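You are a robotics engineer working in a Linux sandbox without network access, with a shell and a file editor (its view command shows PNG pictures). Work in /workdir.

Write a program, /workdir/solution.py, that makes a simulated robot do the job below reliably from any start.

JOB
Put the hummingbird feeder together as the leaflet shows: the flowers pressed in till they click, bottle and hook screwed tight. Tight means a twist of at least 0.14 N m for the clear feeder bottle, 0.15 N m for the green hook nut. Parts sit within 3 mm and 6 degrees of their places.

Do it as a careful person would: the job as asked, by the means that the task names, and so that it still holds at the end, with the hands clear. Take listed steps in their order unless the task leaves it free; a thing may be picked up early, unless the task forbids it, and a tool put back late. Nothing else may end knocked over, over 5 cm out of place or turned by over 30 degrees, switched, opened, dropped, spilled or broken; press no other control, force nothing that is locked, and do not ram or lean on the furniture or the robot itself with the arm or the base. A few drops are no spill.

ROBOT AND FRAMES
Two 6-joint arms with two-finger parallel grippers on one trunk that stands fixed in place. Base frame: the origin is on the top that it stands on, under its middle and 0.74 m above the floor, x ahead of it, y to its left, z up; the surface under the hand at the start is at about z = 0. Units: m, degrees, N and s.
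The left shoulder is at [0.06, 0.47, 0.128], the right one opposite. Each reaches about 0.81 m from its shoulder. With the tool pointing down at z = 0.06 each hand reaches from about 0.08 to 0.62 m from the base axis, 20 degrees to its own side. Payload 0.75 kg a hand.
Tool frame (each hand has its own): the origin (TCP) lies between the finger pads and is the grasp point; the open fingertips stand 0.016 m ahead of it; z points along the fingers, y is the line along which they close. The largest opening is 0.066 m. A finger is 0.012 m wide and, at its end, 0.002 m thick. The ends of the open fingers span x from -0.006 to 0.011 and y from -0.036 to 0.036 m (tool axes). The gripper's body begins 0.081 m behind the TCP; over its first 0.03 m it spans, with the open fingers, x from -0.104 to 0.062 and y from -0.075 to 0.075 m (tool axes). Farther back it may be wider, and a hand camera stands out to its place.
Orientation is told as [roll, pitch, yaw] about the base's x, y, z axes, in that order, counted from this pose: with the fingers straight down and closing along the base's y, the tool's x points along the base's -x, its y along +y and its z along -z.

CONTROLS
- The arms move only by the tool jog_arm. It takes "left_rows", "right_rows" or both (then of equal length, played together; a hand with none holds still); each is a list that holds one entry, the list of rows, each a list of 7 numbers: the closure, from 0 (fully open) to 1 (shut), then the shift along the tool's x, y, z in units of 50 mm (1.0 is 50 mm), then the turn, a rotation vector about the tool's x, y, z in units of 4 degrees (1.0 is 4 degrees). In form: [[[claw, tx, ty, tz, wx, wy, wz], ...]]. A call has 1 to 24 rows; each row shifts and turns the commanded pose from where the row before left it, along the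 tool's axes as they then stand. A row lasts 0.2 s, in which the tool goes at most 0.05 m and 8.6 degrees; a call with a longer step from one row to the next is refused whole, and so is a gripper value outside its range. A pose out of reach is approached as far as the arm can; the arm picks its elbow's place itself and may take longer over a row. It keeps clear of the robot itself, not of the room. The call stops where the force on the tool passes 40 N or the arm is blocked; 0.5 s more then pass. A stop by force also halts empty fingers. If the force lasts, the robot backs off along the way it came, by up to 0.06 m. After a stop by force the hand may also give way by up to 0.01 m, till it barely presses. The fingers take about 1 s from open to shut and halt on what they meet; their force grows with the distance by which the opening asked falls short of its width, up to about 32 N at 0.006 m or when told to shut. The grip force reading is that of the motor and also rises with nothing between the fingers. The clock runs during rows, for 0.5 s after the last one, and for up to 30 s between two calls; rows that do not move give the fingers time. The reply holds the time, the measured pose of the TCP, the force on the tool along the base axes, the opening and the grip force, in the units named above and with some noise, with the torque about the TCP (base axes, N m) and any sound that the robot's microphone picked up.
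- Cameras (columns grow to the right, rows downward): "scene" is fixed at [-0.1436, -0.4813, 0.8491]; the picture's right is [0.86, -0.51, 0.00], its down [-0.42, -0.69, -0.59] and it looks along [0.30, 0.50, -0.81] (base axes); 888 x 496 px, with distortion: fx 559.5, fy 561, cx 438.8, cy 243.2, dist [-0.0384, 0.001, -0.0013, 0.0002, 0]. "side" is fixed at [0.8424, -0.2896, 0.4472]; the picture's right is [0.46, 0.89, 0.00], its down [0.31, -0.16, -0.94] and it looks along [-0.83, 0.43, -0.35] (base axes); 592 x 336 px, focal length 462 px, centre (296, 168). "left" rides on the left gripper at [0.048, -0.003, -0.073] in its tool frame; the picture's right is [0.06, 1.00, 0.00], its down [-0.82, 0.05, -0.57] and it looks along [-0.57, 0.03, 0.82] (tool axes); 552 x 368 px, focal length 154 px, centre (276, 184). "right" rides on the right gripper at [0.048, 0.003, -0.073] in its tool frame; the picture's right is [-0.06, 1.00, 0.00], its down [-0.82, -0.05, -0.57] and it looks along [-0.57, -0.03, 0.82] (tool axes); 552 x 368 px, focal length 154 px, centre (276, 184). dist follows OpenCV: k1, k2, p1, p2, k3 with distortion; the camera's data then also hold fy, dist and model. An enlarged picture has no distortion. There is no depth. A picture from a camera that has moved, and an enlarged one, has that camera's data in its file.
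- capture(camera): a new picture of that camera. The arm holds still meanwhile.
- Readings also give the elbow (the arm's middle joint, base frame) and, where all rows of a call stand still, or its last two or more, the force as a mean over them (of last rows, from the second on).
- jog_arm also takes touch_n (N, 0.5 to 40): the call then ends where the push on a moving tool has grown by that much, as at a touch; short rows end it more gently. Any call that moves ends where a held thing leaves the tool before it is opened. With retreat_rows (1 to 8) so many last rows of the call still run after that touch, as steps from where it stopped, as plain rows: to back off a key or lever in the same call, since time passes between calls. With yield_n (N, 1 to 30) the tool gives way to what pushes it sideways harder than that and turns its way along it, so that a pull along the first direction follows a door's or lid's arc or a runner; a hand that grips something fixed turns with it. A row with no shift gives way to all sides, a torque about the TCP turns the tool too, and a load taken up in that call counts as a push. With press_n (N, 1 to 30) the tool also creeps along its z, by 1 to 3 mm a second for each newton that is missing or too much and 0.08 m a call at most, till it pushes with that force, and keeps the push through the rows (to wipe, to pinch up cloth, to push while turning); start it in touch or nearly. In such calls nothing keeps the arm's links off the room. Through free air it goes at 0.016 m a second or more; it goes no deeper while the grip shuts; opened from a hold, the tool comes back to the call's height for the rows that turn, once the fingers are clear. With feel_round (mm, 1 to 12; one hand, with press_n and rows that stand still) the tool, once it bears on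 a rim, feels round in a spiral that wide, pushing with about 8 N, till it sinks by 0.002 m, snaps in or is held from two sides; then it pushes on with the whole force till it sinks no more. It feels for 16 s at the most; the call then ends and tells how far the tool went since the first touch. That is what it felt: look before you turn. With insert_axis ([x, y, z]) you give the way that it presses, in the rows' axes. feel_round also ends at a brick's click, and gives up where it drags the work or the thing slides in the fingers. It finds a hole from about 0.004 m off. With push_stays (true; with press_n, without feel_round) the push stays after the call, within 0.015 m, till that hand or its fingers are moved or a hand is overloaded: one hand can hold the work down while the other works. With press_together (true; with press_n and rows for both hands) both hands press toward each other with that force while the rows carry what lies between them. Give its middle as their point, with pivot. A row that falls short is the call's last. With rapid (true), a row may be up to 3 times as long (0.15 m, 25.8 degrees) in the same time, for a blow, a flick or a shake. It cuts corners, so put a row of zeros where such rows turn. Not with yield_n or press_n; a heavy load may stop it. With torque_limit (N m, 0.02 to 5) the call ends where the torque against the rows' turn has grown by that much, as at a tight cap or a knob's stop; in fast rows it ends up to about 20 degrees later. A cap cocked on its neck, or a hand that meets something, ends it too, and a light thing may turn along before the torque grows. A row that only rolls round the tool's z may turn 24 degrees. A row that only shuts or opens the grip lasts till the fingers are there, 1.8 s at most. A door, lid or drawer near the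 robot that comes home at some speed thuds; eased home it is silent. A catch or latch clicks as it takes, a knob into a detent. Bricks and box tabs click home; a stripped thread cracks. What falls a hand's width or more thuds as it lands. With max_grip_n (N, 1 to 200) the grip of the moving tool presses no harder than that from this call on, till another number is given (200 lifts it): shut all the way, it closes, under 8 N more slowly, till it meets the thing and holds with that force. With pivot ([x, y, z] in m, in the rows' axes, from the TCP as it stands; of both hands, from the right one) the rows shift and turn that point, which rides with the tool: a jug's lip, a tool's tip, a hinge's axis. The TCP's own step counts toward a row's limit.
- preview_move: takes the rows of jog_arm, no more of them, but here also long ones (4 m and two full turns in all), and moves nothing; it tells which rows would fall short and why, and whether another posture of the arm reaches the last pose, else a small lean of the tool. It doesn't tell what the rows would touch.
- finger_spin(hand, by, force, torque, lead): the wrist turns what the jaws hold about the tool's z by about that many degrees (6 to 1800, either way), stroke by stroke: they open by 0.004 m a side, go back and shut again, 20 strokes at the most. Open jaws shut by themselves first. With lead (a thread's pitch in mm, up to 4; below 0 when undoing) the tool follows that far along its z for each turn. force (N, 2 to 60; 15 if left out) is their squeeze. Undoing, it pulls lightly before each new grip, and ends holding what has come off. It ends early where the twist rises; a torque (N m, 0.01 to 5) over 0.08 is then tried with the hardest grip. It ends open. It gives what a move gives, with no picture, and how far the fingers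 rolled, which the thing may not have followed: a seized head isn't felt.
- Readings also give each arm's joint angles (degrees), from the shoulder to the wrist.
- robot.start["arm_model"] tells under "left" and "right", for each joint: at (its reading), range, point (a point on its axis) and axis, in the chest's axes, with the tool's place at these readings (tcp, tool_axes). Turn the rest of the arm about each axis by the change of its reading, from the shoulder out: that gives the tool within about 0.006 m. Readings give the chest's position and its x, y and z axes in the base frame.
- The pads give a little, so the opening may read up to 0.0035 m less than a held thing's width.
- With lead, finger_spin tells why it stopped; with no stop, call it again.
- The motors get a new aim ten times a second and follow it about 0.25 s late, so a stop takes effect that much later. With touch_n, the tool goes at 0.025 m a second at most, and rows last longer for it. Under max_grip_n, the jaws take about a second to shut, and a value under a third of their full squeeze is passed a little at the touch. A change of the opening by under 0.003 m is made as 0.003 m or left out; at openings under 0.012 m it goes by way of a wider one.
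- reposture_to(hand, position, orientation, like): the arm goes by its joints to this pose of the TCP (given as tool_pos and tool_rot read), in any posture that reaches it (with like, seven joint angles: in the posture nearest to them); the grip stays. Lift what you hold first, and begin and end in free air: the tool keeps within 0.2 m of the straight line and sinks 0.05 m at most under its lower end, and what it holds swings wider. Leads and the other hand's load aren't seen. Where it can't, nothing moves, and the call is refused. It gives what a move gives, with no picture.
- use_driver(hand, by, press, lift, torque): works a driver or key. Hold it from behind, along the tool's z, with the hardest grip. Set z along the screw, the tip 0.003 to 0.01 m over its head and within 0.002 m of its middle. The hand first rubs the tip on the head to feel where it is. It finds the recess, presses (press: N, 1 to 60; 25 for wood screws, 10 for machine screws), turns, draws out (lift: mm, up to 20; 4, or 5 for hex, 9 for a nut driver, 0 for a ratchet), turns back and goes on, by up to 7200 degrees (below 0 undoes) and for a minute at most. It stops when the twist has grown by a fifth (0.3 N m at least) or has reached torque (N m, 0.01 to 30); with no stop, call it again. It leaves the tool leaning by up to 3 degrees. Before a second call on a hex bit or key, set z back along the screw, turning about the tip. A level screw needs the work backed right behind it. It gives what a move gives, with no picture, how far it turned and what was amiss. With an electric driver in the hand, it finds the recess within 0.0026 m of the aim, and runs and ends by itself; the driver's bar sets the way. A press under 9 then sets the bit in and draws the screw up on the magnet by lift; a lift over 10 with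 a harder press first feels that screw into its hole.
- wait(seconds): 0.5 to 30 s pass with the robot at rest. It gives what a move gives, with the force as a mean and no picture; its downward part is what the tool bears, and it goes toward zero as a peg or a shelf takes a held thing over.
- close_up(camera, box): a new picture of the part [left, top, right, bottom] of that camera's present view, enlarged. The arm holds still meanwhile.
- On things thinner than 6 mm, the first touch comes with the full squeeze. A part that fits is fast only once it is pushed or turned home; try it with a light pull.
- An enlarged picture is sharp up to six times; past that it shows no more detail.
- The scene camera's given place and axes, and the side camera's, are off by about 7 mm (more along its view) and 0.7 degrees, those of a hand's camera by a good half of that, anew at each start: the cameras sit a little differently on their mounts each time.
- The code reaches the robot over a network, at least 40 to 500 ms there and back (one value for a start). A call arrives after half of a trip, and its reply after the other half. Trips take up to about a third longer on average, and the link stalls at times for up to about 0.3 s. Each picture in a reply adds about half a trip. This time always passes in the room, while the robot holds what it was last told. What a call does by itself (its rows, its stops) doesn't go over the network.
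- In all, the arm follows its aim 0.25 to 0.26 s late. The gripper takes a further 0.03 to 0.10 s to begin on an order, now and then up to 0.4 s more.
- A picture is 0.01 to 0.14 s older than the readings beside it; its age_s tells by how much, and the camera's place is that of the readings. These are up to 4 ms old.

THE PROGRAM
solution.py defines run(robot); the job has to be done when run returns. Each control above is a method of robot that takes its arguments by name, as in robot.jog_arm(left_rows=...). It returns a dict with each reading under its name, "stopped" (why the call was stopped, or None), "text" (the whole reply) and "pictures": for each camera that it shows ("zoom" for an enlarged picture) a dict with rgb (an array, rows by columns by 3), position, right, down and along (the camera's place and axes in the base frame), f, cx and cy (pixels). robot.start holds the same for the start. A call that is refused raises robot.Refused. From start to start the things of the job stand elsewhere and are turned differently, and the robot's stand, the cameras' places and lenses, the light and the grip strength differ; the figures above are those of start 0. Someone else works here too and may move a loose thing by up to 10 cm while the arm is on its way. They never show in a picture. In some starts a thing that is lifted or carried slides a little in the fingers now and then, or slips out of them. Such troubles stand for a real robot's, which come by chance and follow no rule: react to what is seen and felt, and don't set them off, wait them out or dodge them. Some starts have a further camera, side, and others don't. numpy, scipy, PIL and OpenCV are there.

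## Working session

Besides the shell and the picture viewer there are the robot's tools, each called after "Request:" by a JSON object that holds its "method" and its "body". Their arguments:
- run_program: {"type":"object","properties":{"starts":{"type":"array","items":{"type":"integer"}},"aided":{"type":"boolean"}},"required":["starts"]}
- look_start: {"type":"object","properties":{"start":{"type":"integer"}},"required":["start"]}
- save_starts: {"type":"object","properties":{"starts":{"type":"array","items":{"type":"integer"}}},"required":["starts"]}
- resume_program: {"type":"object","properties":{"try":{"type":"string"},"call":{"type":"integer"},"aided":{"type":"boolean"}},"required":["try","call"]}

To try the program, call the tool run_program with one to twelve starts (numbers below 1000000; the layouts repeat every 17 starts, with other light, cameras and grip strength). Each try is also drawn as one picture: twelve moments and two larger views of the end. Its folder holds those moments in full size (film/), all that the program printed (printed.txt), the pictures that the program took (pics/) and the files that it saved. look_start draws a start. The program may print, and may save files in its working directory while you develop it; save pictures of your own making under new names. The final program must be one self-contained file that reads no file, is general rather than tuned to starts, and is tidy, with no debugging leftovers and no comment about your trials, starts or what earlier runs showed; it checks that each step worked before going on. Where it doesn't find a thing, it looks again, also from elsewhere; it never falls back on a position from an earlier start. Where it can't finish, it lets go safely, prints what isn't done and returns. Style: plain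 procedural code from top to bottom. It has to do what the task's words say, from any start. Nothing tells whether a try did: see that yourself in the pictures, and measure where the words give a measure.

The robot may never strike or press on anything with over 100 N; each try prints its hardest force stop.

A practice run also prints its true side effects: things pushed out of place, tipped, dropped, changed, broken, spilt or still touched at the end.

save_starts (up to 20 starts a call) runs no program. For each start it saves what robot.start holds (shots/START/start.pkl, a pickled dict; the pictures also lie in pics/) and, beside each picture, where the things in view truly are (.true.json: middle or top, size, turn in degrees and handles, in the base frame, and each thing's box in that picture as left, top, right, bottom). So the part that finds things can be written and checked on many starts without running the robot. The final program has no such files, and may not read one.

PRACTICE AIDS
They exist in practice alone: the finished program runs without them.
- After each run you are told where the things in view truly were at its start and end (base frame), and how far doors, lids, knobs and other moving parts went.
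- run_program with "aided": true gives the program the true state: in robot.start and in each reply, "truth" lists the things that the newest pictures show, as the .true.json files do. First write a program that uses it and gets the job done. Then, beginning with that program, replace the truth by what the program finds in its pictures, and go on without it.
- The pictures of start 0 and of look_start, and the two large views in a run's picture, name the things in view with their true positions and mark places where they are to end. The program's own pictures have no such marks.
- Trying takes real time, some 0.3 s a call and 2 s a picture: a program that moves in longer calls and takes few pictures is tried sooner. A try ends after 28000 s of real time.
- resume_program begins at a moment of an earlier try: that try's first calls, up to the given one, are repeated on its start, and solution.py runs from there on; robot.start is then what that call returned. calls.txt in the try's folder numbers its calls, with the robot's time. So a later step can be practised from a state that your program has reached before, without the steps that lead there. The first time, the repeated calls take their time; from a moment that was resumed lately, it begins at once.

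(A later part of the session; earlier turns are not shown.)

```bash
cd /workdir && cat src/30_motion.py src/50_plan.py
```

```text
# ---------------------------------------------------------------- arms

JOINTS = [0, 1, 3, 4, 5, 6]
SHOULDER, ELBOW, ROLL = 1, 2, 5
STIFFNESS = np.array([90.0, 370.0, 260.0, 30.0, 30.0, 6.5])
FRICTION_LAG = np.radians([0.12, 0.82, 0.28, 0.14, 0.16, 0.1])
STEP_SCATTER = np.radians([0.1, 0.14, 0.18, 0.08, 0.08, 0.08])
FULL_OPENING = 0.066
TIP = 0.016
TOUCH = 6.0


class Trouble(Exception):
    """A step did not work."""


def new_arm(robot, hand):
    start = robot.start
    model = start["arm_model"][hand]
    chest = pose(start["chest position"], Rotation.from_matrix(np.array(start["chest axes"]).T).as_matrix())
    arm = {"robot": robot, "hand": hand, "grip": 0.0, "play": np.zeros(6), "held": None, "heard": "", "leeway": 0.0,
           "zero": np.radians(np.array(model["at"])[JOINTS]),
           "limits": np.radians(np.array(model["range"])[JOINTS]),
           "axes": unit(np.array(model["axis"])[JOINTS]) @ chest[:3, :3].T,
           "points": place(chest, np.array(model["point"])[JOINTS]),
           "tool": chest @ pose(model["tcp"], Rotation.from_matrix(np.array(model["tool_axes"]).T).as_matrix()),
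           "offsets": np.zeros(6), "doubt": np.diag(np.radians([0.7, 1.0, 1.2, 2.0, 2.0, 1.5]) ** 2)}
    arm["length"] = size(arm["points"][2] - arm["points"][1]) + size(arm["points"][4] - arm["points"][2])
    take_readings(arm, start)
    arm["given_mount"] = inverse(arm["read"]) @ camera_of(start["pictures"][hand])
    arm.update(mount=arm["given_mount"], levelled_at=arm["joints"], balance=balance_of(start["pictures"][hand]),
               wide=view_of(start["pictures"][hand], np.eye(4)))
    return arm


def chain(arm, joints):
    """The tool's pose and Jacobian at these joint angles."""
    t, axes, points = np.eye(4), [], []
    turns = Rotation.from_rotvec(arm["axes"] * (joints - arm["zero"])[:, None]).as_matrix()
    for axis, point, rotation in zip(arm["axes"], arm["points"], turns):
        axes.append(t[:3, :3] @ axis)
        points.append(place(t, point))
        t = t @ pose(point - rotation @ point, rotation)
    t = t @ arm["tool"]
    return t, np.vstack([np.cross(axes, t[:3, 3] - np.array(points)).T, np.array(axes).T])


def joints_for(arm, goal, joints):
    for _ in range(30):
        t, jacobian = chain(arm, joints)
        step = np.linalg.solve(jacobian.T @ jacobian + 1e-7 * np.eye(6), jacobian.T @ difference(t, goal))
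        joints = joints + step * min(1.0, 0.4 / max(np.abs(step).max(), 1e-9))
        if np.abs(step).max() < 1e-5:
            break
    return joints


def take_readings(arm, reply):
    hand = arm["hand"]
    rotation = Rotation.from_euler("xyz", reply[hand + "_tool_rot"], degrees=True).as_matrix() @ DOWNWARD
    arm["read"] = pose(reply[hand + "_tool_pos"], rotation)
    arm["joints"] = joints_for(arm, arm["read"], np.radians(np.array(reply[hand + "_joint angles"])[JOINTS]))
    arm["force"] = np.array(reply.get(hand + "_mean force", reply[hand + "_ft_force"]))
    arm["moment"] = np.array(reply[hand + "_moment"])
    arm["width"] = reply[hand + "_width"]


def true_pose(arm, joints=None):
    """Where the tool is, with the joints' offsets as far as they are known."""
    return chain(arm, (arm["joints"] if joints is None else joints) + arm["offsets"])[0]


def note_joints(arm, joints):
    """The joints have crept or been pushed to these angles while the motors' aim stayed."""
    most = np.maximum(np.abs(arm["play"]), FRICTION_LAG)
    arm.update(play=np.clip(arm["play"] + arm["joints"] - joints, -most, most), joints=joints)


def rows_through(poses, grip):
    rows = []
    for a, b in zip(poses, poses[1:]):
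        shift, rotation = (inverse(a) @ b)[:3, 3], turn_of((inverse(a) @ b)[:3, :3])
        count = int(max(size(shift) / 0.048, np.degrees(size(rotation)) / 8.4)) + 1
        for k in range(count):
            step = turn(-rotation * k / count) @ shift / count
            rows.append([float(x) for x in np.r_[grip, step / 0.05, np.degrees(rotation) / count / 4]])
    return rows


def jog(arm, rows, **options):
    """Play the rows. Returns the last reply."""
    for k in range(0, len(rows), 24):
        reply = arm["robot"].jog_arm(**{arm["hand"] + "_rows": [rows[k:k + 24]]}, **options)
        take_readings(arm, reply)
        arm["heard"] += reply["text"]
        if reply["stopped"]:
            break
    return reply


def still(arm, count=1):
    return [[float(arm["grip"]), 0.0, 0.0, 0.0, 0.0, 0.0, 0.0]] * count


def drive(arm, aims, rest=2, **options):
    """Lead the motors' aim through these joint angles, and note by how much the joints then trail it."""
    rows = rows_through([chain(arm, a)[0] for a in [arm["joints"] + arm["play"], *aims]], arm["grip"])
    reply = jog(arm, rows + still(arm, rest), **options)
    arm["play"] = (aims[-1] - arm["joints"]) * (not reply["stopped"])
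    return reply


def follow(arm, path, **options):
    """Drive the joints along a path, each led by as much as its friction makes it lag."""
    before, lead, aims = arm["joints"], arm["play"], []
    for previous, joints in zip([before] + path, path):
        wanted = np.where(np.abs(joints - previous) > 1e-4, np.sign(joints - previous) * FRICTION_LAG, lead)
        if not aims and len(path) > 1 and np.abs(wanted - lead).max() > 5e-3:
            aims.append(previous + wanted)
        lead = wanted
        aims.append(joints + lead)
    reply = drive(arm, aims, **options)
    asked, went = path[-1] - before, arm["joints"] - before
    slid = (np.abs(asked) > 1e-4) & (went * np.sign(asked) > np.radians(0.12)) | (np.abs(went[:ROLL]).max() > 0.05)
    most = np.maximum(np.abs(lead), FRICTION_LAG)
    arm["play"] = np.clip(np.where(slid & (not reply["stopped"]), lead, arm["play"]), -most, most)
    if reply["stopped"]:
        raise Trouble(f"the {arm['hand']} arm was stopped on its way")
    if np.degrees(np.abs(asked - went).max()) > 6:
        arm["play"] = np.zeros(6)
        raise Trouble(f"the {arm['hand']} arm fell short of its goal")


def shift_aim(arm, change):
    """Change the motors' aim gently by these angles."""
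    first = arm["joints"] + arm["play"]
    count = int(np.degrees(max(np.abs(change[:3]).max() / 0.3, np.abs(change).max() / 1.5))) + 1
    return drive(arm, [first + change * (k + 1) / count for k in range(count)])


def sink(arm, depth):
    """Feel downward by the shoulder alone, which keeps the hand from straying sideways. Returns how far it went."""
    before, jacobian = chain(arm, arm["joints"] + arm["offsets"])
    step = -depth / jacobian[2, SHOULDER]
    shift_aim(arm, (step + np.sign(step) * FRICTION_LAG - arm["play"]) * np.eye(6)[SHOULDER])
    most = np.where(np.arange(6) == SHOULDER, np.inf, FRICTION_LAG)
    arm["play"] = np.clip(arm["play"], -most, most)
    return before[2, 3] - true_pose(arm)[2, 3]


def arc_drift(arm, point):
    """How far sideways a point goes while the shoulder sinks it by the last few millimetres."""
    out = point - arm["points"][1]
    return out * [1, 1, 0] * 4.5 * MM * out[2] / size(out[:2]) ** 2


def strayed(arm, stance):
    """By what angles the joints are off from holding the tool straight over or under its stance."""
    here = true_pose(arm)
    wanted = pose(np.r_[stance[:2, 3], here[2, 3]], swing(here[:3, 2], stance[:3, 2]) @ here[:3, :3])
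    off = arm["joints"] + arm["offsets"] - joints_for(arm, wanted, arm["joints"] + arm["offsets"])
    return off * (np.arange(6) != ROLL)


def bear_down(arm, stance, force, tries=4):
    """Press straight down with that force on what the hand holds, and keep the soft joints from bending aside."""
    for _ in range(tries):
        lacking = min(force - arm["force"][2], 10.0)
        if abs(lacking) < 2.5:
            break
        levers = chain(arm, arm["joints"] + arm["offsets"])[1][2]
        change = -lacking * levers / STIFFNESS - 0.7 * strayed(arm, stance)
        down = -np.sign(levers[SHOULDER])
        change[SHOULDER] += down * max(0.0, 0.7 * FRICTION_LAG[SHOULDER] - down * arm["play"][SHOULDER])
        shift_aim(arm, change)


def ease_off(arm, stance):
    """Take the load off, so that the hand stays in its place when it opens."""
    shift_aim(arm, -arm["play"] - strayed(arm, stance))


def roll_sense(arm):
    """The sign of the wrist's roll that turns the tool clockwise, seen from above."""
    return -np.sign(chain(arm, arm["joints"])[1][5, ROLL])


def roll_room(arm):
    """By how many degrees the wrist can still roll clockwise."""
    return np.degrees(arm["limits"][ROLL, 1] - roll_sense(arm) * arm["joints"][ROLL]) - 5


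def roll(arm, degrees, pace, **options):
    """Roll the wrist clockwise, by pace degrees a row at the most."""
    count = int(np.ceil(abs(degrees) / pace))
    before, turned = arm["joints"], np.radians(degrees) * roll_sense(arm) * np.eye(6)[ROLL]
    reply = jog(arm, [still(arm)[0][:6] + [degrees / count / 4]] * count + still(arm, 2), **options)
    arm["play"] = (arm["play"] + before + turned - arm["joints"]) * (not reply["stopped"])
    return reply


def twist(arm):
    """The clockwise torque on what the hand holds, from its reading and from how far the wrist trails its aim."""
    return 0.7 * arm["moment"][2] + 0.3 * STIFFNESS[ROLL] * arm["play"][ROLL] * roll_sense(arm)


def straight_path(arm, goal, step, joints=None):
    """Joint angles along the straight way to a true pose; the wrist rolls the way that its range allows."""
    joints = arm["joints"] if joints is None else joints
    here = true_pose(arm, joints)
    lean = turn_of(swing(here[:3, 2], goal[:3, 2]))
    roll = heading((goal[:3, :3].T @ turn(lean) @ here[:3, :3])[0])
    best = None
    for angle in sorted((roll, roll - 360, roll + 360), key=abs)[:2]:
        count = int(max(1, np.ceil(size(goal[:3, 3] - here[:3, 3]) / step),
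                        np.ceil(np.hypot(angle, np.degrees(size(lean))) / 6.8)))
        path, at = [], joints + arm["offsets"]
        for t in np.arange(1, count + 1) / count:
            at = joints_for(arm, pose(here[:3, 3] + t * (goal[:3, 3] - here[:3, 3]),
                                      turn(lean * t) @ here[:3, :3] @ spin(angle * t)), at)
            path.append(at - arm["offsets"])
        excess = max(0.0, abs(path[-1][5]) - arm["limits"][5, 1] + 0.03)
        if best is None or excess < best[0]:
            best = (excess, path)
        if excess == 0:
            break
    return best[1]


def move(arm, goal, step=0.03, **options):
    follow(arm, straight_path(arm, goal, step), **options)


def trim(arm, goal, point=(0.0, 0.0, TIP), flat=0.6 * MM, tall=1.2 * MM, tilt=1.0, tries=4):
    """Bring a point of the tool to its goal with as few and as fine joints as will do. It gives up at a touch."""
    for attempt in range(tries + 1):
        here, jacobian = chain(arm, arm["joints"] + arm["offsets"])
        lever = here[:3, :3] @ np.array(point)
        error = difference(here, goal)
        error[:3] = place(goal, point) - place(here, point)
        done = size(error[:2]) < flat and abs(error[2]) < tall and np.degrees(size(error[3:])) < tilt * 1.3
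        if done or attempt == tries or arm["force"][2] > TOUCH:
            return done
        jacobian[:3] += np.cross(jacobian[3:].T, lever).T
        weights = 1 / np.array([flat, flat, tall] + [np.radians(tilt)] * 3)
        slopes, error = jacobian * weights[:, None], error * weights
        best = None
        for pattern in range(1, 64):
            used = np.array([pattern >> k & 1 for k in range(6)], bool)
            step = np.zeros(6)
            step[used] = np.linalg.lstsq(slopes[:, used], error, rcond=None)[0]
            cost = size(slopes @ step - error) ** 2 + 0.5 * ((slopes * STEP_SCATTER)[:, used] ** 2).sum()
            if best is None or cost < best[0]:
                best = (cost, step)
        count = int(np.ceil(max(np.abs(best[1]).max() / 0.03, 1)))
        follow(arm, [arm["joints"] + best[1] * (k + 1) / count for k in range(count)])


def set_opening(arm, width):
    arm["grip"] = float(np.clip(1 - width / FULL_OPENING, 0, 1))
    before = arm["joints"]
    jog(arm, still(arm))
    now, arm["joints"] = arm["joints"], before
    note_joints(arm, now)


def touch_down(arm, depth):
    """Feel downward by about that far, or till the hand or its load rests on something. Returns how far it went."""
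    gone, more = 0.0, 0.0
    for _ in range(3 + int(depth / (4 * MM))):
        if arm["force"][2] > 4.0 or gone > depth - MM:
            break
        went = sink(arm, np.clip(depth - gone, 3 * MM, 5 * MM) + more)
        gone, more = gone + went, (more + 1.2 * MM) * (went < MM)
    return gone

# ---------------------------------------------------------------- keeping clear

HIGH, LOW = 0.19, 0.045
ELBOW_ROOM_ASIDE, ELBOW_ROOM_BEHIND, WALL_DISTANCE = 0.05, 0.11, 0.09
PAD = np.array([3.4 * MM, 0.0, TIP])
TRUNK = [(0, 0, 0, 0.06, 0.05), (0, 0, 0, 0.11, 0.035)] + [
    (-0.305 * (z - 0.07), 0, z - 0.02, z + 0.02, 0.028) for z in np.arange(0.12, 0.6, 0.04)]
BULK = {"dish": [(0, 26, 58), (0, 40, 18)], "ring": [(0, 14, 59), (0, 7, 82)], "flower": [(0, 17, 14)],
        "bottle": [(0, 134, 26), (0, 160, 5)], "roof": [(0, 10, 61), (0, 20, 40), (0, 34, 11)],
        "nut": [(0, 19, 13), (0, 52, 13)]}


def hand_balls(width):
    """Balls that cover the hand, in the tool's frame: middle, radius and the room that each should have."""
    half = width / MM / 2
    finger = [(0.5, half + 1, 15, 1.5, 2), (6.5, half + 1, 15, 1.5, 2), (2, half + 3, 4, 6, 3), (1, half + 7, -10, 11, 5),
              (0, half + 12, -28, 16, 8), (0, half + 22, -52, 21, 10)]
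    rail = [(x, y, -97, 17, 14) for x in (-14, 14) for y in (20, 59)]
    body = [(50, 0, -76, 17, 14), (42, 0, -105, 20, 14), (-55, 0, -125, 30, 16), (-78, 0, -125, 32, 16),
            (0, 0, -140, 38, 16), (0, 0, -200, 48, 16)]
    half_hand = np.array(finger + rail, float)
    return np.vstack([half_hand, half_hand * [1, -1, 1, 1, 1], body]) * MM


def obstacles(cell, but=None):
    """What stands about, as upright cylinders: x, y, foot, top and radius.

    The leaflet may stand anywhere before or behind the span of the parts, and leans away from them.
    There may be a wall outside each shoulder.
    """
    rows = list(TRUNK)
    for arm in cell["arms"].values():
        x, y, _ = arm["points"][1]
        rows += [(x, y, 0, 0.03, 0.1), (x, y, 0, 0.17, 0.06), (x, y + np.sign(y) * (5 + WALL_DISTANCE), 0, 1, 5)]
    for end, way in zip(cell["span"], (-1, 1)):
        rows += [(end + way * (5 + 0.45 * z), 0, z, z + 0.03, 5) for z in np.arange(0, 0.25, 0.03)]
    standing = [(SHAPES[name], where) for name, where in cell["at"].items() if name != but]
    if "dish" in cell["at"] and but != "dish":
        standing += [(shape, cell["at"]["dish"] @ seat) for shape, seat in cell["fitted"]]
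    for shape, where in standing:
        x, y, z = where[:3, 3]
        rows += [(x, y, z + low * MM, z + high * MM, radius * MM) for low, high, radius in BULK[shape["name"]]]
    return np.array(rows, float)


def crowding(balls, tool, cylinders):
    """By how far the worst placed ball lacks its room."""
    middles = place(tool, balls[:, :3])
    sideways = np.linalg.norm(middles[:, None, :2] - cylinders[:, :2], axis=-1) - cylinders[:, 4]
    lengthways = np.maximum(cylinders[:, 2] - middles[:, 2:], middles[:, 2:] - cylinders[:, 3])
    gap = np.hypot(np.maximum(sideways, 0), np.maximum(lengthways, 0)) + np.minimum(np.maximum(sideways, lengthways), 0)
    gap = np.minimum(gap.min(1), middles[:, 2] + (balls[:, 3] + balls[:, 4]) * (balls[:, 3] < 0.01))
    return float(max(0.0, (balls[:, 3] + balls[:, 4] - gap).max()))


def overhang(arm, joints):
    """By how much the elbow stands out too far behind or on the arm's own side, where there may be a wall."""
    upper_arm = arm["points"][2] - arm["points"][1]
    for k in (1, 0):
        upper_arm = turn(arm["axes"][k] * (joints[k] - arm["zero"][k])) @ upper_arm
    ahead, aside = upper_arm[0], upper_arm[1] * np.sign(arm["points"][1, 1])
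    return max(0.0, np.hypot(aside, max(ahead, 0)) * (aside > 0) - ELBOW_ROOM_ASIDE, -ahead - ELBOW_ROOM_BEHIND)


def joint_room(arm, joints):
    return np.degrees(np.minimum(joints - arm["limits"][:, 0], arm["limits"][:, 1] - joints))


def posture(arm, goal):
    """Joint angles for a true pose of the tool, and how hard the pose is on the arm (0 for easy)."""
    wrist = place(goal, (0, 0, -0.2)) - arm["points"][1]
    joints = np.radians([0.0, 10.0, 90.0, 0.0, 80.0, 0.0])
    joints[0] = np.radians(wrap(heading(wrist) - heading(chain(arm, joints)[0][:3, 3] - arm["points"][1]))) * arm["axes"][0, 2]
    tool, jacobian = chain(arm, joints)
    roll = heading((tool[:3, :3].T @ swing(goal[:3, 2], tool[:3, 2]) @ goal[:3, :3])[:, 0])
    joints[5] = np.radians(roll) * np.dot(jacobian[3:, 5], tool[:3, 2])
    joints = joints_for(arm, goal, joints) - arm["offsets"]
    joints[5] = wrap(joints[5], 2 * np.pi)
    strain = np.maximum([8, 8, 8, 8, 8, 12] - joint_room(arm, joints), 0).sum() + 0.15 * max(0.0, 45 - np.degrees(joints[2]))
    return joints, strain + 500 * max(0.0, size(wrist) - arm["length"] + 0.004) + 2000 * overhang(arm, joints)


def easiest(arm, choices, width, cylinders, lift=0.0):
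    """Of (cost, tool pose) choices, the index of the one with most room that the arm reaches well, also that much higher."""
    balls = hand_balls(width)
    costs = [cost + max(crowding(balls, shifted(tool, UP * up), cylinders) for up in {0.0, lift / 2, lift}) / MM
             + arm["leeway"] * np.random.random() for cost, tool in choices]
    best = (np.inf, 0)
    for k in np.argsort(costs):
        if costs[k] >= best[0]:
            break
        joints, strain = posture(arm, choices[k][1])
        if lift:
            strain = max(strain, posture(arm, shifted(choices[k][1], UP * lift))[1])
        best = min(best, (costs[k] + strain + 0.3 * abs(joints[5] - arm["joints"][5]), k))
    return best[1]


def within_reach(arm, goal):
    """The pose, lowered till the arm reaches it."""
    wrist = place(goal, (0, 0, -0.2)) - arm["points"][1]
    highest = np.sqrt(max((arm["length"] - 0.005) ** 2 - size(wrist[:2]) ** 2, 0.0))
    return shifted(goal, UP * min(0.0, highest - wrist[2]))


def raised(arm, tool, height):
    """The pose lifted as far toward that height as the arm reaches, and moved out till the elbow has room."""
    away = unit(unit((place(tool, (0, 0, -0.2)) - arm["points"][1]) * [1, 1, 0]) + [0.5, 0, 0])
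    for distance in np.arange(0, 0.16, 0.01):
        lifted = within_reach(arm, shifted(tool, UP * height + away * distance))
        if overhang(arm, posture(arm, lifted)[0]) == 0:
            break
    return lifted if lifted[2, 3] > tool[2, 3] else tool


def route(arm, stops, by_joints):
    """Joint angles along the way through these poses: slowly and straight to the first and to the last."""
    path = [arm["joints"]]
    for k, stop in enumerate(stops):
        across = 0 < k < len(stops) - 1
        if across and by_joints:
            change = posture(arm, stop)[0] - path[-1]
            count = int(np.degrees(max(np.abs(change[:3]).max() / 3.5, np.abs(change).max() / 6.5))) + 1
            path += [path[-1] + change * (n + 1) / count for n in range(count)]
        elif size(difference(true_pose(arm, path[-1]), stop)) > 2 * MM:
            path += straight_path(arm, stop, 0.035 if across else 0.02, path[-1])
    return path


def risk_of(arm, path, balls, cylinders):
    """By how much the hand, the elbow or a joint lacks room at the worst point of a path."""
    tools = [true_pose(arm, joints) for joints in path]
    crowded = [crowding(balls, tool, cylinders) for tool in tools]
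    elbow = [overhang(arm, joints) for joints in path]
    limits = [max(0.0, 1 - joint_room(arm, joints).min()) * 2 * MM for joints in path]
    leaps = np.abs(np.diff(path, axis=0)).max(initial=0.0)
    return max([max(lack) - max(lack[0], lack[-1]) for lack in (crowded, elbow, limits)] + [0.2 * (leaps - 0.25)])


def travel(cell, arm, goal, floor):
    """Go up, across and down to a pose in free air, with the hand and its load at least floor above the top."""
    balls, cylinders, best = hand_balls(arm["width"]), obstacles(cell), (np.inf, None)
    if arm["held"]:
        load = place(arm["held"][1], arm["held"][0]["edges"][::7, :3])
        balls = np.vstack([balls, np.c_[load, np.zeros(len(load)), np.full(len(load), 0.012)]])
    balls[:, 4] += 0.008
    for detour, extra in [(d, e) for d in (0.0, 0.07, 0.14) for e in (0.0, 0.03, 0.06, 0.1, 0.14, 0.18)]:
        first, last = [raised(arm, tool, floor + extra - (place(tool, balls[:, :3])[:, 2] - balls[:, 3]).min())
                       for tool in (true_pose(arm), goal)]
        between = within_reach(arm, pose((first[:3, 3] + last[:3, 3]) / 2 + [detour, 0, 0], first[:3, :3]))
        for by_joints in (False, True):
            path = route(arm, [first] + [between] * (detour > 0) + [last, goal], by_joints)
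            risk = risk_of(arm, path, balls, cylinders)
            if risk < best[0] - MM:
                best = (risk, path)
        if best[0] < MM:
            break
    if best[0] > 0.025:
        raise Trouble(f"the {arm['hand']} arm has no free way")
    if len(best[1]) > 1:
        follow(arm, best[1][1:])


def tilted(yaw, lean):
    """The tool's orientation at a yaw, its body leaning by so many degrees toward the side of its camera."""
    return spin(yaw) @ DOWNWARD @ turn([0.0, -np.radians(lean), 0.0])


def rise(arm, height):
    move(arm, within_reach(arm, shifted(true_pose(arm), UP * height)), step=0.012)


def park(cell, arm):
    side = np.sign(arm["points"][1, 1])
    travel(cell, arm, pose((0.28, 0.41 * side, 0.28), tilted(-20 * side, 0)), HIGH)
    if cell["working"] == arm["hand"]:
        cell["working"] = None


def call_up(cell, arm):
    """Make this arm the working one; the other gets out of its way."""
    if cell["working"] not in (None, arm["hand"]):
        park(cell, cell["arms"][cell["working"]])
    cell["working"] = arm["hand"]
    return arm


def stretch(arm, point):
    """How far a point is from the arm's shoulder, seen from above."""
    return np.linalg.norm(np.asarray(point)[..., :2] - arm["points"][1, :2], axis=-1)


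def nearest_arm(cell, point, or_busy=False):
    """The arm nearest to a point; unless told otherwise, one with an empty hand."""
    return min(cell["arms"].values(), key=lambda arm: stretch(arm, point) + bool(arm["held"] and not or_busy))


def holder(cell, name):
    return next((arm for arm in cell["arms"].values() if arm["held"] and arm["held"][0]["name"] == name), None)
```

```bash
cd /workdir && cat src/60_find.py
```

```text
# ---------------------------------------------------------------- finding parts

SWEEP = [(0.2, 0.0), (0.15, -0.2), (0.15, 0.2), (0.3, -0.15), (0.3, 0.15), (0.05, -0.3), (0.05, 0.3)]
MAP_PITCH = 5 * MM
MAP = np.stack(np.meshgrid(np.arange(-0.1, 0.45, MAP_PITCH), np.arange(-0.45, 0.45, MAP_PITCH), [0.0]), -1)[:, :, 0]


def taken(cell, shape, point):
    """Whether this place belongs to another part of the same colour, or to the robot."""
    others = {"roof": [("dish", 0.08)], "dish": [("roof", 0.05)],
              "nut": [("ring", 0.09), ("dish", 0.09)] * (not cell["failures"])}.get(shape["name"], [])
    others = [(cell["at"][name][:3, 3], radius) for name, radius in others if name in cell["at"]]
    others += [(place(cell["at"]["dish"], seat[:3, 3]), 0.016 if cell["failures"] else 0.05)
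               for part, seat in cell["fitted"] if part is FLOWER and shape is FLOWER]
    others += [(np.zeros(3), 0.06)] + [(arm["points"][1], 0.1) for arm in cell["arms"].values()]
    return any(size(middle[:2] - point[:2]) < radius for middle, radius in others)


def candidates(cell, shape, view, middle, reach):
    """Scores and places where a picture's colours suit a part. After a failure the part may also lie on its side."""
    count = 8 if shape is FLOWER else 4
    looks = [shape] + [LYING_BOTTLE] * (shape is BOTTLE and cell["failures"] > 0)
    return [(score, point) for look_of_it in looks for score, point in likely_places(look_of_it, view, middle, reach, count)
            if score > 0.33 and cell["span"][0] - 0.04 < point[0] < cell["span"][1] + 0.04 and not taken(cell, shape, point)]


def sightings(cell, shape, pictures):
    """Places where the fixed cameras' pictures seem to show a part, the likeliest first."""
    found = []
    for picture in pictures:
        view = view_of(picture, camera_of(picture), balance_of(picture))
        for score, point in candidates(cell, shape, view, (0.15, 0.0), 0.42):
            if point[0] > -0.12 and stretch(nearest_arm(cell, point, True), point) < 0.6:
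                share = fit_afresh(shape, pose(point), view, (0.02, 0.02, 0.01, 1, 1, 20))[1]
                found.append((score + share, point))
    return [point for merit, point in sorted(found, key=lambda entry: -entry[0])]


def fixed_pictures(cell):
    if cell["working"]:
        park(cell, cell["arms"][cell["working"]])
    return [cell["robot"].capture(camera=name)["pictures"][name]
            for name in ("scene", "side") if name in cell["robot"].start["pictures"]]


def spot(arm, shape, where, view, afresh=False, others=()):
    """Fit a standing part in a view. Returns its pose, or None if it is not there."""
    others = held_parts(arm) + list(others)
    found, share = fit_near(shape, where, view, slack_for(arm, shape, 0.01), others)
    if afresh or share < GOOD_FIT[shape["name"]] + 0.2:
        likeliest = likely_places(shape, view, where[:3, 3], 0.03, 1)[0][1]
        for point in [where[:3, 3]] + [likeliest] * (size(likeliest - where[:3, 3]) > 5 * MM):
            again = fit_afresh(shape, pose(point, spin(yaw_of(where))), view, slack_for(arm, shape, 0.02), others)
            if again[1] > share + 0.02:
                found, share = again
    if share < GOOD_FIT[shape["name"]] or abs(found[2, 3] - where[2, 3]) > 0.03:
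        return None
    found = level(arm, shape, found, shape["rest"])
    view["camera"] = true_pose(arm) @ arm["mount"]
    return found


def measure(arm, shape, where, afresh=False):
    """Fit a standing part in a new close view."""
    return spot(arm, shape, where, look(arm, extent(shape, where, 14 * MM if afresh else 8 * MM)), afresh)


def hover(cell, arm, point, distance, best_lean=0):
    """Bring the hand's camera over a point, the fingers that far from it."""
    choices = [(0.1 * abs(lean - best_lean) + 40 * abs(aside), pose(point, tilted(yaw, lean)) @ pose((-0.01, aside, -distance)))
               for yaw in range(0, 360, 30) for lean in (0, 20, 40) for aside in (0.0, -0.09, 0.09)]
    if cell["failures"] and not arm["held"]:
        set_opening(arm, max(arm["width"], 0.045))
    goal = choices[easiest(arm, choices, arm["width"], obstacles(cell))][1]
    if crowding(hand_balls(arm["width"]), goal, obstacles(cell)) > 0.02:
        raise Trouble("there is no room to look from")
    travel(cell, arm, goal, min(0.12, distance + 0.05))


def measure_fallen(cell, arm, shape, point):
    """Fit a part that may have fallen, from here and again from nearer. Returns its pose or None."""
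    radius = max(breadth(cell, shape["name"]), shape["solids"][:, 3].max() * 0.8) + 0.012
    middle = point + UP * min(FALLS[shape["name"]][2], 0.022)
    for nearer in (False, True):
        if nearer:
            hover(cell, arm, middle, 0.03 + radius, 20)
        where, share = fit_fallen(shape, middle, look(arm, middle + [bearing(45 * k) * radius for k in range(8)]))
        middle = middle_of(shape, where)
        if share < GOOD_FIT[shape["name"]] - 0.1 * (not nearer) or not -0.01 < middle[2] < 0.07 or taken(cell, shape, middle):
            return None
    return where


def overview(cell, arm):
    """A whole view from the hand's camera. Notes where it shows nothing on the top but the red and green parts."""
    view = look(arm)
    pixels, depth = project(view, MAP)
    table, red, green, wood = [inside(view, pixels) & (depth > 0.02) & (sample(colour(view, tint), pixels) > 0.5)
                               for tint in ("table", "red", "green", "wood")]
    cell["bare"] = (cell["bare"] | table | red | green) & ~(wood & ~red)
    return view


def look_from_above(cell, arm, shape, point):
    """Search round a place with the hand's camera. Returns the part's pose or None."""
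    top = shape["rest"] + shape["solids"][:, 3].max()
    hover(cell, arm, np.r_[point[:2], top], 0.07 if top > 0.1 else 0.16)
    wary = cell["failures"] > 0 and shape["name"] in FALLS
    places = candidates(cell, shape, overview(cell, arm), point, 0.2 if wary else 0.135)
    places.sort(key=lambda entry: size(entry[1][:2] - point[:2]) * (10 if wary else 1) - entry[0])
    for _, at in places[:5 if wary else 3]:
        where = measure(arm, shape, pose(at), afresh=True)
        if wary and (where is None or abs(where[2, 3] - shape["rest"]) > 3 * MM):
            fallen = measure_fallen(cell, arm, shape, at)
            where = where if fallen is None else fallen
        if where is not None and not taken(cell, shape, where[:3, 3]):
            return where
    return None


def find(cell, shape, arm=None):
    """Find a part: where it was last seen, then where the fixed cameras show it, then all over the top."""
    name = shape["name"]
    for stage in range(3):
        if stage == 0:
            points = [cell["at"][name][:3, 3]] if name in cell["at"] else []
        elif stage == 1:
            points = sightings(cell, shape, fixed_pictures(cell))[:3]
        else:
            points = [np.array(point) for point in SWEEP] * (cell["failures"] > 0)
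        for point in points:
            seeker = arm if arm and stretch(arm, point) < 0.66 else nearest_arm(cell, point)
            try:
                where = look_from_above(cell, call_up(cell, seeker), shape, point)
            except Trouble as trouble:
                print(f"Looking for the {name}: {trouble}.")
                continue
            if where is not None:
                cell["at"][name] = where
                return where
    raise Trouble(f"the {name} was not found")


def follow_part(cell, arm, shape):
    """Measure a part on the top again."""
    where = cell["at"][shape["name"]]
    if tilt_of(where) > 5 or abs(where[2, 3] - shape["rest"]) > 6 * MM:
        where = fit_loosely(shape, [where], look(arm, extent(shape, where, 12 * MM)))
    else:
        where = measure(arm, shape, where)
    if where is None:
        raise Trouble(f"the {shape['name']} is no longer where it stood")
    cell["at"][shape["name"]] = where
    return where


def measure_held(arm, view, slides=(0.0,), swivels=(0.0,)):
    """Fit the held part in a view; it may have slid down and swivelled between the fingers. Returns whether it is there."""
    shape, hold = arm["held"]
    tool = view["camera"] @ inverse(arm["mount"])
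    where = fit_loosely(shape, [shifted(tool @ pose(PAD, turn([0, swivel, 0])) @ pose(-PAD) @ hold, -UP * slide)
                                for slide in slides for swivel in swivels], view)
    if where is not None:
        arm["held"] = (shape, inverse(tool) @ where)
    return where is not None


def check_held(arm):
    if measure_held(arm, look(arm, extent(*held_parts(arm)[0]))):
        return
    if not measure_held(arm, look(arm, extent(*held_parts(arm)[0], 0.02)), (0.0, 0.01, 0.02, 0.03), (0.0, -0.25, 0.25)):
        raise Trouble(f"the {arm['held'][0]['name']} is not in the hand as it was gripped")


def check_both(cell, arm, seat):
    """Fit the held part and the feeder in one view. Returns how far the part is from its seat (in the dish's frame)."""
    view = look(arm, np.vstack([extent(cell["feeder"], cell["at"]["dish"]), extent(*held_parts(arm)[0])]))
    if not measure_held(arm, view):
        check_held(arm)
    dish = spot(arm, cell["feeder"], cell["at"]["dish"], view)
    if dish is None:
        dish = measure(arm, cell["feeder"], cell["at"]["dish"], afresh=True)
    if dish is None:
        raise Trouble("the dish is no longer where it stood")
    cell["at"]["dish"] = dish
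    return held_parts(arm)[0][1][:3, 3] - (dish @ seat)[:3, 3]


def inspect(cell, arm, shape, seat):
    """Look for a part about that seat on the feeder, and again from a bit higher. Returns its pose in the dish's frame."""
    for attempt in range(3):
        if attempt:
            rise(arm, 0.015)
        dish = cell["at"]["dish"]
        view = look(arm, np.vstack([extent(cell["feeder"], dish), extent(shape, dish @ seat)]))
        dish = spot(arm, cell["feeder"], dish, view, others=[(shape, dish @ seat)])
        if dish is not None:
            cell["at"]["dish"] = dish
            slack = (1.5 * MM, 1.5 * MM, 4 * MM, 3, 3, 10)
            where, share = fit(shape, dish @ seat, view, (4, 2, 1.2, 1), slack, [(cell["feeder"], dish)])
            if share > GOOD_FIT[shape["name"]]:
                return inverse(dish) @ where
    if dish is None:
        raise Trouble("the dish is no longer where it stood")
    return None
```

```bash
cd /workdir && cat src/65_handle.py
```

```text
# ---------------------------------------------------------------- handling parts

# How wide the fingers open for a part, how wide it is between them, and how far they sink round it.
GRIPS = {"dish": (0.048, 0.035, 0.016), "ring": (0.016, 0.006, 0.016), "flower": (0.04, 0.026, 0.009),
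         "bottle": (FULL_OPENING, 0.051, 0.04), "roof": (0.04, 0.0215, 0.014), "nut": (0.04, 0.024, 0.02)}
STUD_GRIP = (0.03, 0.007, 0.012)
BOTTLE_GRIP, NUT_GRIP, HOOK_GRIP = 0.105, 0.0205, 0.0375
ENTERED = 3.4 * MM
# How far the hand may lean with its fingertips near the top, and how far a part may be tilted for its usual holds.
MOST_LEAN = 38
MOST_TILT = {"dish": 20, "ring": 30, "flower": 60, "bottle": 100, "roof": 30, "nut": 15}


def tip_hold(height, yaw, lean):
    """The tool in a part's frame, with its fingertips round the part's axis and no lower than that height."""
    return pose(UP * (height + 5 * MM * np.sin(np.radians(abs(lean)))), tilted(yaw, lean)) @ pose(-PAD)


def axial_holds(height, yaws):
    """Holds in which the wrist rolls about the part's axis."""
    return [(0.0, pose(UP * height, tilted(yaw, 0))) for yaw in yaws]


BOTTLE_HOLDS = [(0.1 * abs(lean - 15), tip_hold(0.1, yaw, lean)) for yaw in range(0, 360, 15) for lean in (0, 15, 30, 45)]


def take(cell, arm, shape, holds, grip=None):
    """Grip a part with the easiest of these (cost, tool in the part's frame) holds, and lift it."""
    name = shape["name"]
    opening, width, above = arm["gripping"] = grip or GRIPS[name]
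    tools = [settled(cell["at"][name]) @ hold for _, hold in holds]
    choices = [(cost + 40 * abs(tool[2, 1]), tool) for (cost, _), tool in zip(holds, tools)]
    cylinders = obstacles(cell, name)
    k = easiest(arm, choices, opening, cylinders, above + 0.025)
    if crowding(hand_balls(opening) * [1, 1, 1, 1, 0], choices[k][1], cylinders[cylinders[:, 4] < 1]) > 3 * MM:
        raise Trouble(f"there is no room to grip the {name}")
    set_opening(arm, opening)
    travel(cell, arm, within_reach(arm, shifted(choices[k][1], UP * (above + 0.025))), LOW)
    for height in (above + 0.004, 0.004, 0.0, 0.0):
        goal = shifted(settled(follow_part(cell, arm, shape)) @ holds[k][1], UP * height)
        off = place(goal, PAD) - place(true_pose(arm), PAD)
        if height == 0.0 and size(off[:2]) < 1.2 * MM and abs(off[2]) < 1.5 * MM:
            break
        if size(off) > 4 * MM:
            move(arm, goal, step=0.012)
        trim(arm, goal, PAD, *((1.5 * MM, 2.5 * MM) if height else (0.8 * MM, 1.2 * MM)), tries=2 if height else 4)
        if height == 0.0 and arm["force"][2] > TOUCH:
            ease_off(arm, true_pose(arm))
            break
    set_opening(arm, 0.0)
    jog(arm, still(arm, 2))
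    if abs(arm["width"] - width) > 4 * MM:
        let_go(arm, opening, above + 0.02)
        raise Trouble(f"the fingers did not close on the {name}")
    stood = cell["at"].pop(name)
    arm.update(held=(shape, inverse(true_pose(arm)) @ settled(stood)), held_width=arm["width"], taken_at=stood)
    move(arm, within_reach(arm, shifted(true_pose(arm), UP * 0.022)), step=0.006)
    check_held(arm)


def let_go(arm, opening, height):
    set_opening(arm, opening)
    arm["held"] = None
    rise(arm, height)


def foot(shape, where):
    """The height of a part's lowest point."""
    return min(where[2, 3], place(where, shape["edges"][:, :3])[:, 2].min())


def put_down(cell, arm, point):
    """Stand the held part on the bare top, as upright as the hand can lean."""
    shape, hold = arm["held"]
    opening, _, above = arm["gripping"]
    lean = turn_of(swing(hold[2, :3], -UP)) * (shape["solids"][:, 3].max() < 0.1)
    resting = pose(rotation=turn(unit(lean) * max(0.0, size(lean) - np.radians(MOST_LEAN))))
    choices = [(0.0, pose(point - UP * foot(shape, resting), spin(yaw)) @ resting @ inverse(hold)) for yaw in range(0, 360, 15)]
    goal = choices[easiest(arm, choices, opening, obstacles(cell), 0.03)][1]
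    travel(cell, arm, shifted(goal, UP * 0.008), 0.025)
    measure_held(arm, look(arm, extent(*held_parts(arm)[0])))
    touch_down(arm, foot(*held_parts(arm)[0]) + 4 * MM)
    ease_off(arm, true_pose(arm))
    if foot(*held_parts(arm)[0]) > 0.015:
        raise Trouble(f"the {shape['name']} did not get down to the top")
    cell["at"][shape["name"]] = held_parts(arm)[0][1]
    let_go(arm, opening, above + 0.02)


def aim_over(cell, arm, seat, height, tolerance, tries):
    """Bring the held part that high over its seat (in the dish's frame). Only the ring is turned to suit it."""
    shape, where = held_parts(arm)[0]
    target = shifted(cell["at"]["dish"] @ seat, UP * height)
    if shape is not RING:
        target = pose(target[:3, 3], swing(where[:3, 2], target[:3, 2]) @ where[:3, :3])
    goal, lead = target @ inverse(arm["held"][1]), arm["held"][1][:3, 3]
    if size(target[:3, 3] - where[:3, 3]) > 4 * MM:
        move(arm, goal, step=0.012)
    trim(arm, goal, lead, flat=tolerance, tall=1.6 * MM, tries=tries)


def line_up(cell, arm, seat, heights, tolerance):
    """Bring the held part over its seat, lower and lower, till it is seen to be in line."""
    for height in heights + heights[-1:] * 3:
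        last = height == heights[-1]
        aim_over(cell, arm, seat, height, tolerance * (0.8 if last else 1.5), 7 if last else 2)
        off = check_both(cell, arm, seat)
        if last and size(off[:2]) < tolerance:
            break
    return off


def enter(cell, arm, seat, mouth, tolerance):
    """Let the held part well down into its opening, whose mouth is that high over the seat; try again if it misses."""
    where = cell["at"]["dish"] @ seat
    allowing = inverse(cell["at"]["dish"]) @ shifted(where, -arc_drift(arm, where[:3, 3]))
    for _ in range(8):
        off = line_up(cell, arm, allowing, [mouth + 3 * MM], tolerance)
        touch_down(arm, off[2] - mouth + ENTERED + 2 * MM)
        off = check_both(cell, arm, seat)
        if off[2] > mouth - ENTERED and size(off[:2]) < 1.6 * MM:
            stance = true_pose(arm)
            bear_down(arm, stance, 10, 2)
            ease_off(arm, stance)
            off = check_both(cell, arm, seat)
        if off[2] < mouth - ENTERED and size(off[:2]) < 2 * MM:
            return off
        sink(arm, min(off[2] - mouth, 0.0) - 4 * MM)
    raise Trouble(f"the {arm['held'][0]['name']} did not go in")


def carry_over(cell, arm, seats, height):
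    """Carry the held part to the easiest of these (cost, seat) choices, and stop that far above it. Returns the seat."""
    choices = [(cost, upright(cell["at"]["dish"]) @ seat @ inverse(arm["held"][1])) for cost, seat in seats]
    k = easiest(arm, choices, GRIPS[arm["held"][0]["name"]][0], obstacles(cell), height)
    cell["seat"] = seats[k][1]
    travel(cell, arm, within_reach(arm, shifted(choices[k][1], UP * height)), LOW)
    check_both(cell, arm, seats[k][1])
    return seats[k][1]


def add_to_feeder(cell, shape, seat):
    cell["fitted"].append((shape, seat))
    cell.update(feeder=joined(cell["feeder"], shape, seat), loose=None, seat=None)


# ---------------------------------------------------------------- screwing

TIGHT = 0.23


def with_room_to_roll(cell, arm, height):
    """Seats at that height, each with a cost that grows as the wrist has less room to roll clockwise from it."""
    seats = [pose(UP * height, spin(yaw)) for yaw in range(0, 360, 15)]
    tools = [upright(cell["at"]["dish"]) @ seat @ inverse(arm["held"][1]) for seat in seats]
    return [(6 * roll_sense(arm) * posture(arm, tool)[0][ROLL], seat) for tool, seat in zip(tools, seats)]


def regrip(arm, height, degrees=None, beside=0.0):
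    """Open, roll the wrist (all the way back, if not told) and grip the part on the feeder anew along its axis."""
    shape, where = held_parts(arm)[0]
    set_opening(arm, GRIPS[shape["name"]][0])
    for rolled in (False, True):
        goal = pose(where[:3, 3] + UP * height, tilted(heading(true_pose(arm)[:3, 1]) - 90, 0)) @ pose((-beside, 0, 0))
        if size(difference(true_pose(arm), goal) * [1, 1, 1, 0.05, 0.05, 0]) > 4 * MM:
            move(arm, goal, step=0.008)
        if not rolled:
            roll(arm, roll_room(arm) - 335 if degrees is None else degrees, 16)
    trim(arm, goal, flat=1.4 * MM, tall=1.8 * MM, tilt=1.3, tries=5)
    set_opening(arm, 0.0)
    arm.update(held=(shape, inverse(true_pose(arm)) @ where), held_width=arm["width"])


def run_down(cell, arm, seat, grip_height, force):
    """Turn the held part clockwise, stroke by stroke, till it is felt and seen to have met its seat."""
    before = np.inf
    for _ in range(7):
        stance, met = true_pose(arm), False
        while roll_room(arm) > 30 and not met:
            bear_down(arm, stance, force, 2)
            met = roll(arm, min(roll_room(arm), 130), 6, torque_limit=0.08)["stopped"] or twist(arm) > 0.12
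        ease_off(arm, stance)
        height = check_both(cell, arm, seat)[2]
        if height < 1.5 * MM and (met or height > before - 0.7 * MM):
            return
        before = height
        regrip(arm, grip_height)
    raise Trouble(f"the {arm['held'][0]['name']} did not screw down")


def tighten(arm, force):
    """Twist in small steps, pressing ever harder so that the feeder cannot turn along. Returns whether it got tight."""
    stance, twists, tight = true_pose(arm), [0.0], False
    bear_down(arm, stance, force)
    while not tight and roll_room(arm) > 3 and len(twists) < 24:
        roll(arm, min(roll_room(arm), 2.0 if twists[-1] > 0.14 else 4.0), 1.5)
        twists.append(twist(arm))
        tight = np.mean(twists[-2:]) > TIGHT or len(twists) > 10 and np.mean(twists[-6:]) > 0.85 * TIGHT
        bear_down(arm, stance, force + min(sum(t > 0.14 for t in twists), 5), 0 if tight else 1)
    ease_off(arm, stance)
    return tight


# ---------------------------------------------------------------- making room to work

# How far from an arm's shoulder the feeder may stand for that arm to fit each part.
WORKING_REACH = {"ring": 0.63, "flower": 0.56, "bottle": 0.55, "roof": 0.595, "nut": 0.512}
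NUT_CLEARANCE = 0.155


def breadth(cell, name):
    return max(row[2] for row in BULK["ring" if name == "dish" and cell["fitted"] else name]) * MM


def room_on_top(cell, but):
    """For each place of the map, how far the bare top reaches round it once these parts are gone."""
    bare = cell["bare"].copy()
    for name, where in cell["at"].items():
        distance = np.linalg.norm(MAP[..., :2] - where[:2, 3], axis=-1)
        radius = breadth(cell, name)
        bare = bare | (distance < radius + 0.012) if name in but else bare & (distance > radius)
    bare = cv2.morphologyEx(np.uint8(bare), cv2.MORPH_CLOSE, np.ones((3, 3)))
    return cv2.distanceTransform(np.pad(bare, 1), cv2.DIST_L2, 5)[1:-1, 1:-1] * MAP_PITCH


def unfitness(cell, points):
    """By how much the feeder would stand amiss at these places for the arms to fit the parts that are left."""
    lacks = [0.125 - np.linalg.norm(points[..., :2], axis=-1), points[..., 0] - cell["span"][1] + 0.06]
    for name, reach in WORKING_REACH.items():
        if name in cell["at"] or holder(cell, name):
            lacks.append(stretch(holder(cell, name) or nearest_arm(cell, cell["at"][name][:3, 3], True), points) - reach)
    return np.max(lacks, axis=0)


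def best_place(near, lack):
    """The place of the map that lacks least, and is nearest to a point."""
    costs = np.linalg.norm(MAP - near * [1, 1, 0], axis=-1) + 20 * lack
    return MAP[np.unravel_index(costs.argmin(), costs.shape)]


def put_aside(cell, arm, keep_off=()):
    """Stand the held part on a free place near where it was taken, away from these (place, distance) pairs."""
    radius = breadth(cell, arm["held"][0]["name"])
    lack = np.maximum(max(radius + 0.015, 0.045) - room_on_top(cell, ()), 0) + np.maximum(stretch(arm, MAP) - 0.47, 0)
    lack += np.maximum(MAP[..., 0] - cell["span"][1] + max(radius, 0.04), 0) + np.maximum(0.05 - MAP[..., 0], 0)
    keep_off = [*keep_off, (np.zeros(3), 0.15), (arm["points"][1], 0.26)]
    keep_off += [(cell["at"][name][:3, 3], 0.13) for name in ("bottle", "dish") if name in cell["at"]]
    for point, distance in keep_off:
        lack += np.maximum(distance - np.linalg.norm(MAP[..., :2] - point[:2], axis=-1), 0)
    put_down(cell, arm, best_place(arm["taken_at"][:3, 3], lack))


def stand_up(cell, arm, shape):
    """Take a part that lies with the hand leaning one way, and put it down with the hand leaning the other way."""
    where = cell["at"][shape["name"]]
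    middle = middle_of(shape, where) - UP * 2 * MM
    holds = [inverse(where) @ pose(middle, tilted(heading(where[:3, 2]) + yaw, lean)) @ pose(-PAD)
             for yaw in range(0, 360, 10) for lean in (MOST_LEAN, -MOST_LEAN)]
    take(cell, arm, shape, [(angle_between(hold[:3, 2], -UP) + 100 * abs(hold[2, 1]), hold) for hold in holds])
    put_aside(cell, arm)


def find_to_take(cell, shape):
    """Find a part with the empty hand that is nearest to it, and stand it up if need be. Returns that arm."""
    for _ in range(4):
        arm = nearest_arm(cell, find(cell, shape)[:3, 3])
        if arm["hand"] != cell["working"]:
            find(cell, shape, arm)
        if tilt_of(cell["at"][shape["name"]]) < MOST_TILT[shape["name"]]:
            return call_up(cell, arm)
        stand_up(cell, call_up(cell, arm), shape)
    raise Trouble(f"the {shape['name']} would not stand")


def can_take(cell, name):
    """Whether a part stands within reach of an empty hand."""
    return name in cell["at"] and stretch(nearest_arm(cell, cell["at"][name][:3, 3]), cell["at"][name][:3, 3]) < 0.57


def move_nut(cell, feeder_places):
    """Stand the nut where a hand can come straight down on it past the roof."""
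    holds = [(0.1 * abs(lean), tip_hold(4 * MM, yaw, lean)) for yaw in range(0, 360, 30) for lean in (0, 20, 35, -20)]
    arm = find_to_take(cell, NUT)
    take(cell, arm, NUT, holds)
    put_aside(cell, arm, [(point, NUT_CLEARANCE + 0.02) for point in feeder_places])


def move_feeder(cell):
    """Stand the feeder where the arms can work on it."""
    gone = ("dish", "nut") if can_take(cell, "nut") else ("dish",)
    stood = cell["at"]["dish"][:3, 3]
    point = best_place(stood, np.maximum(unfitness(cell, MAP) + 0.012, 0) + np.maximum(0.092 - room_on_top(cell, gone), 0))
    if "nut" in gone and size(cell["at"]["nut"][:2, 3] - point[:2]) < 0.11:
        move_nut(cell, [point, stood])
    arm = find_to_take(cell, cell["feeder"])
    if unfitness(cell, cell["at"]["dish"][:3, 3]) < -0.006:
        return
    fitted = [shape["name"] for shape, _ in cell["fitted"]]
    if "roof" in fitted:
        holds = [(0.1 * lean, tip_hold(NUT_SEAT + 2.5 * MM, yaw, lean)) for yaw in range(0, 360, 30) for lean in (0, 20)]
        take(cell, arm, cell["feeder"], holds, STUD_GRIP)
    elif "bottle" in fitted:
        take(cell, arm, cell["feeder"], [(cost, pose(UP * BOTTLE_SEAT) @ hold) for cost, hold in BOTTLE_HOLDS], GRIPS["bottle"])
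    else:
        take(cell, arm, cell["feeder"], [(0.0, tip_hold(30 * MM, yaw, 0)) for yaw in range(0, 360, 90)])
    put_down(cell, arm, point)


def make_room(cell):
    """Move the feeder and the nut if they stand amiss for what is left to do. Returns whether they did."""
    far = unfitness(cell, cell["at"]["dish"][:3, 3]) > 0 and can_take(cell, "dish")
    if far:
        move_feeder(cell)
    near = can_take(cell, "nut") and size(cell["at"]["nut"][:2, 3] - cell["at"]["dish"][:2, 3]) < NUT_CLEARANCE
    if near:
        move_nut(cell, [cell["at"]["dish"][:3, 3]])
    return far or near


def fetch(cell, shape, holds):
    """Find a part and take it, unless a hand holds it already, with room made to fit it. Returns the arm that has it."""
    arm = holder(cell, shape["name"])
    if arm:
        make_room(cell)
        check_held(arm)
        return call_up(cell, arm)
    arm = find_to_take(cell, shape)
    if make_room(cell):
        arm = find_to_take(cell, shape)
    take(cell, arm, shape, holds)
    return arm
```

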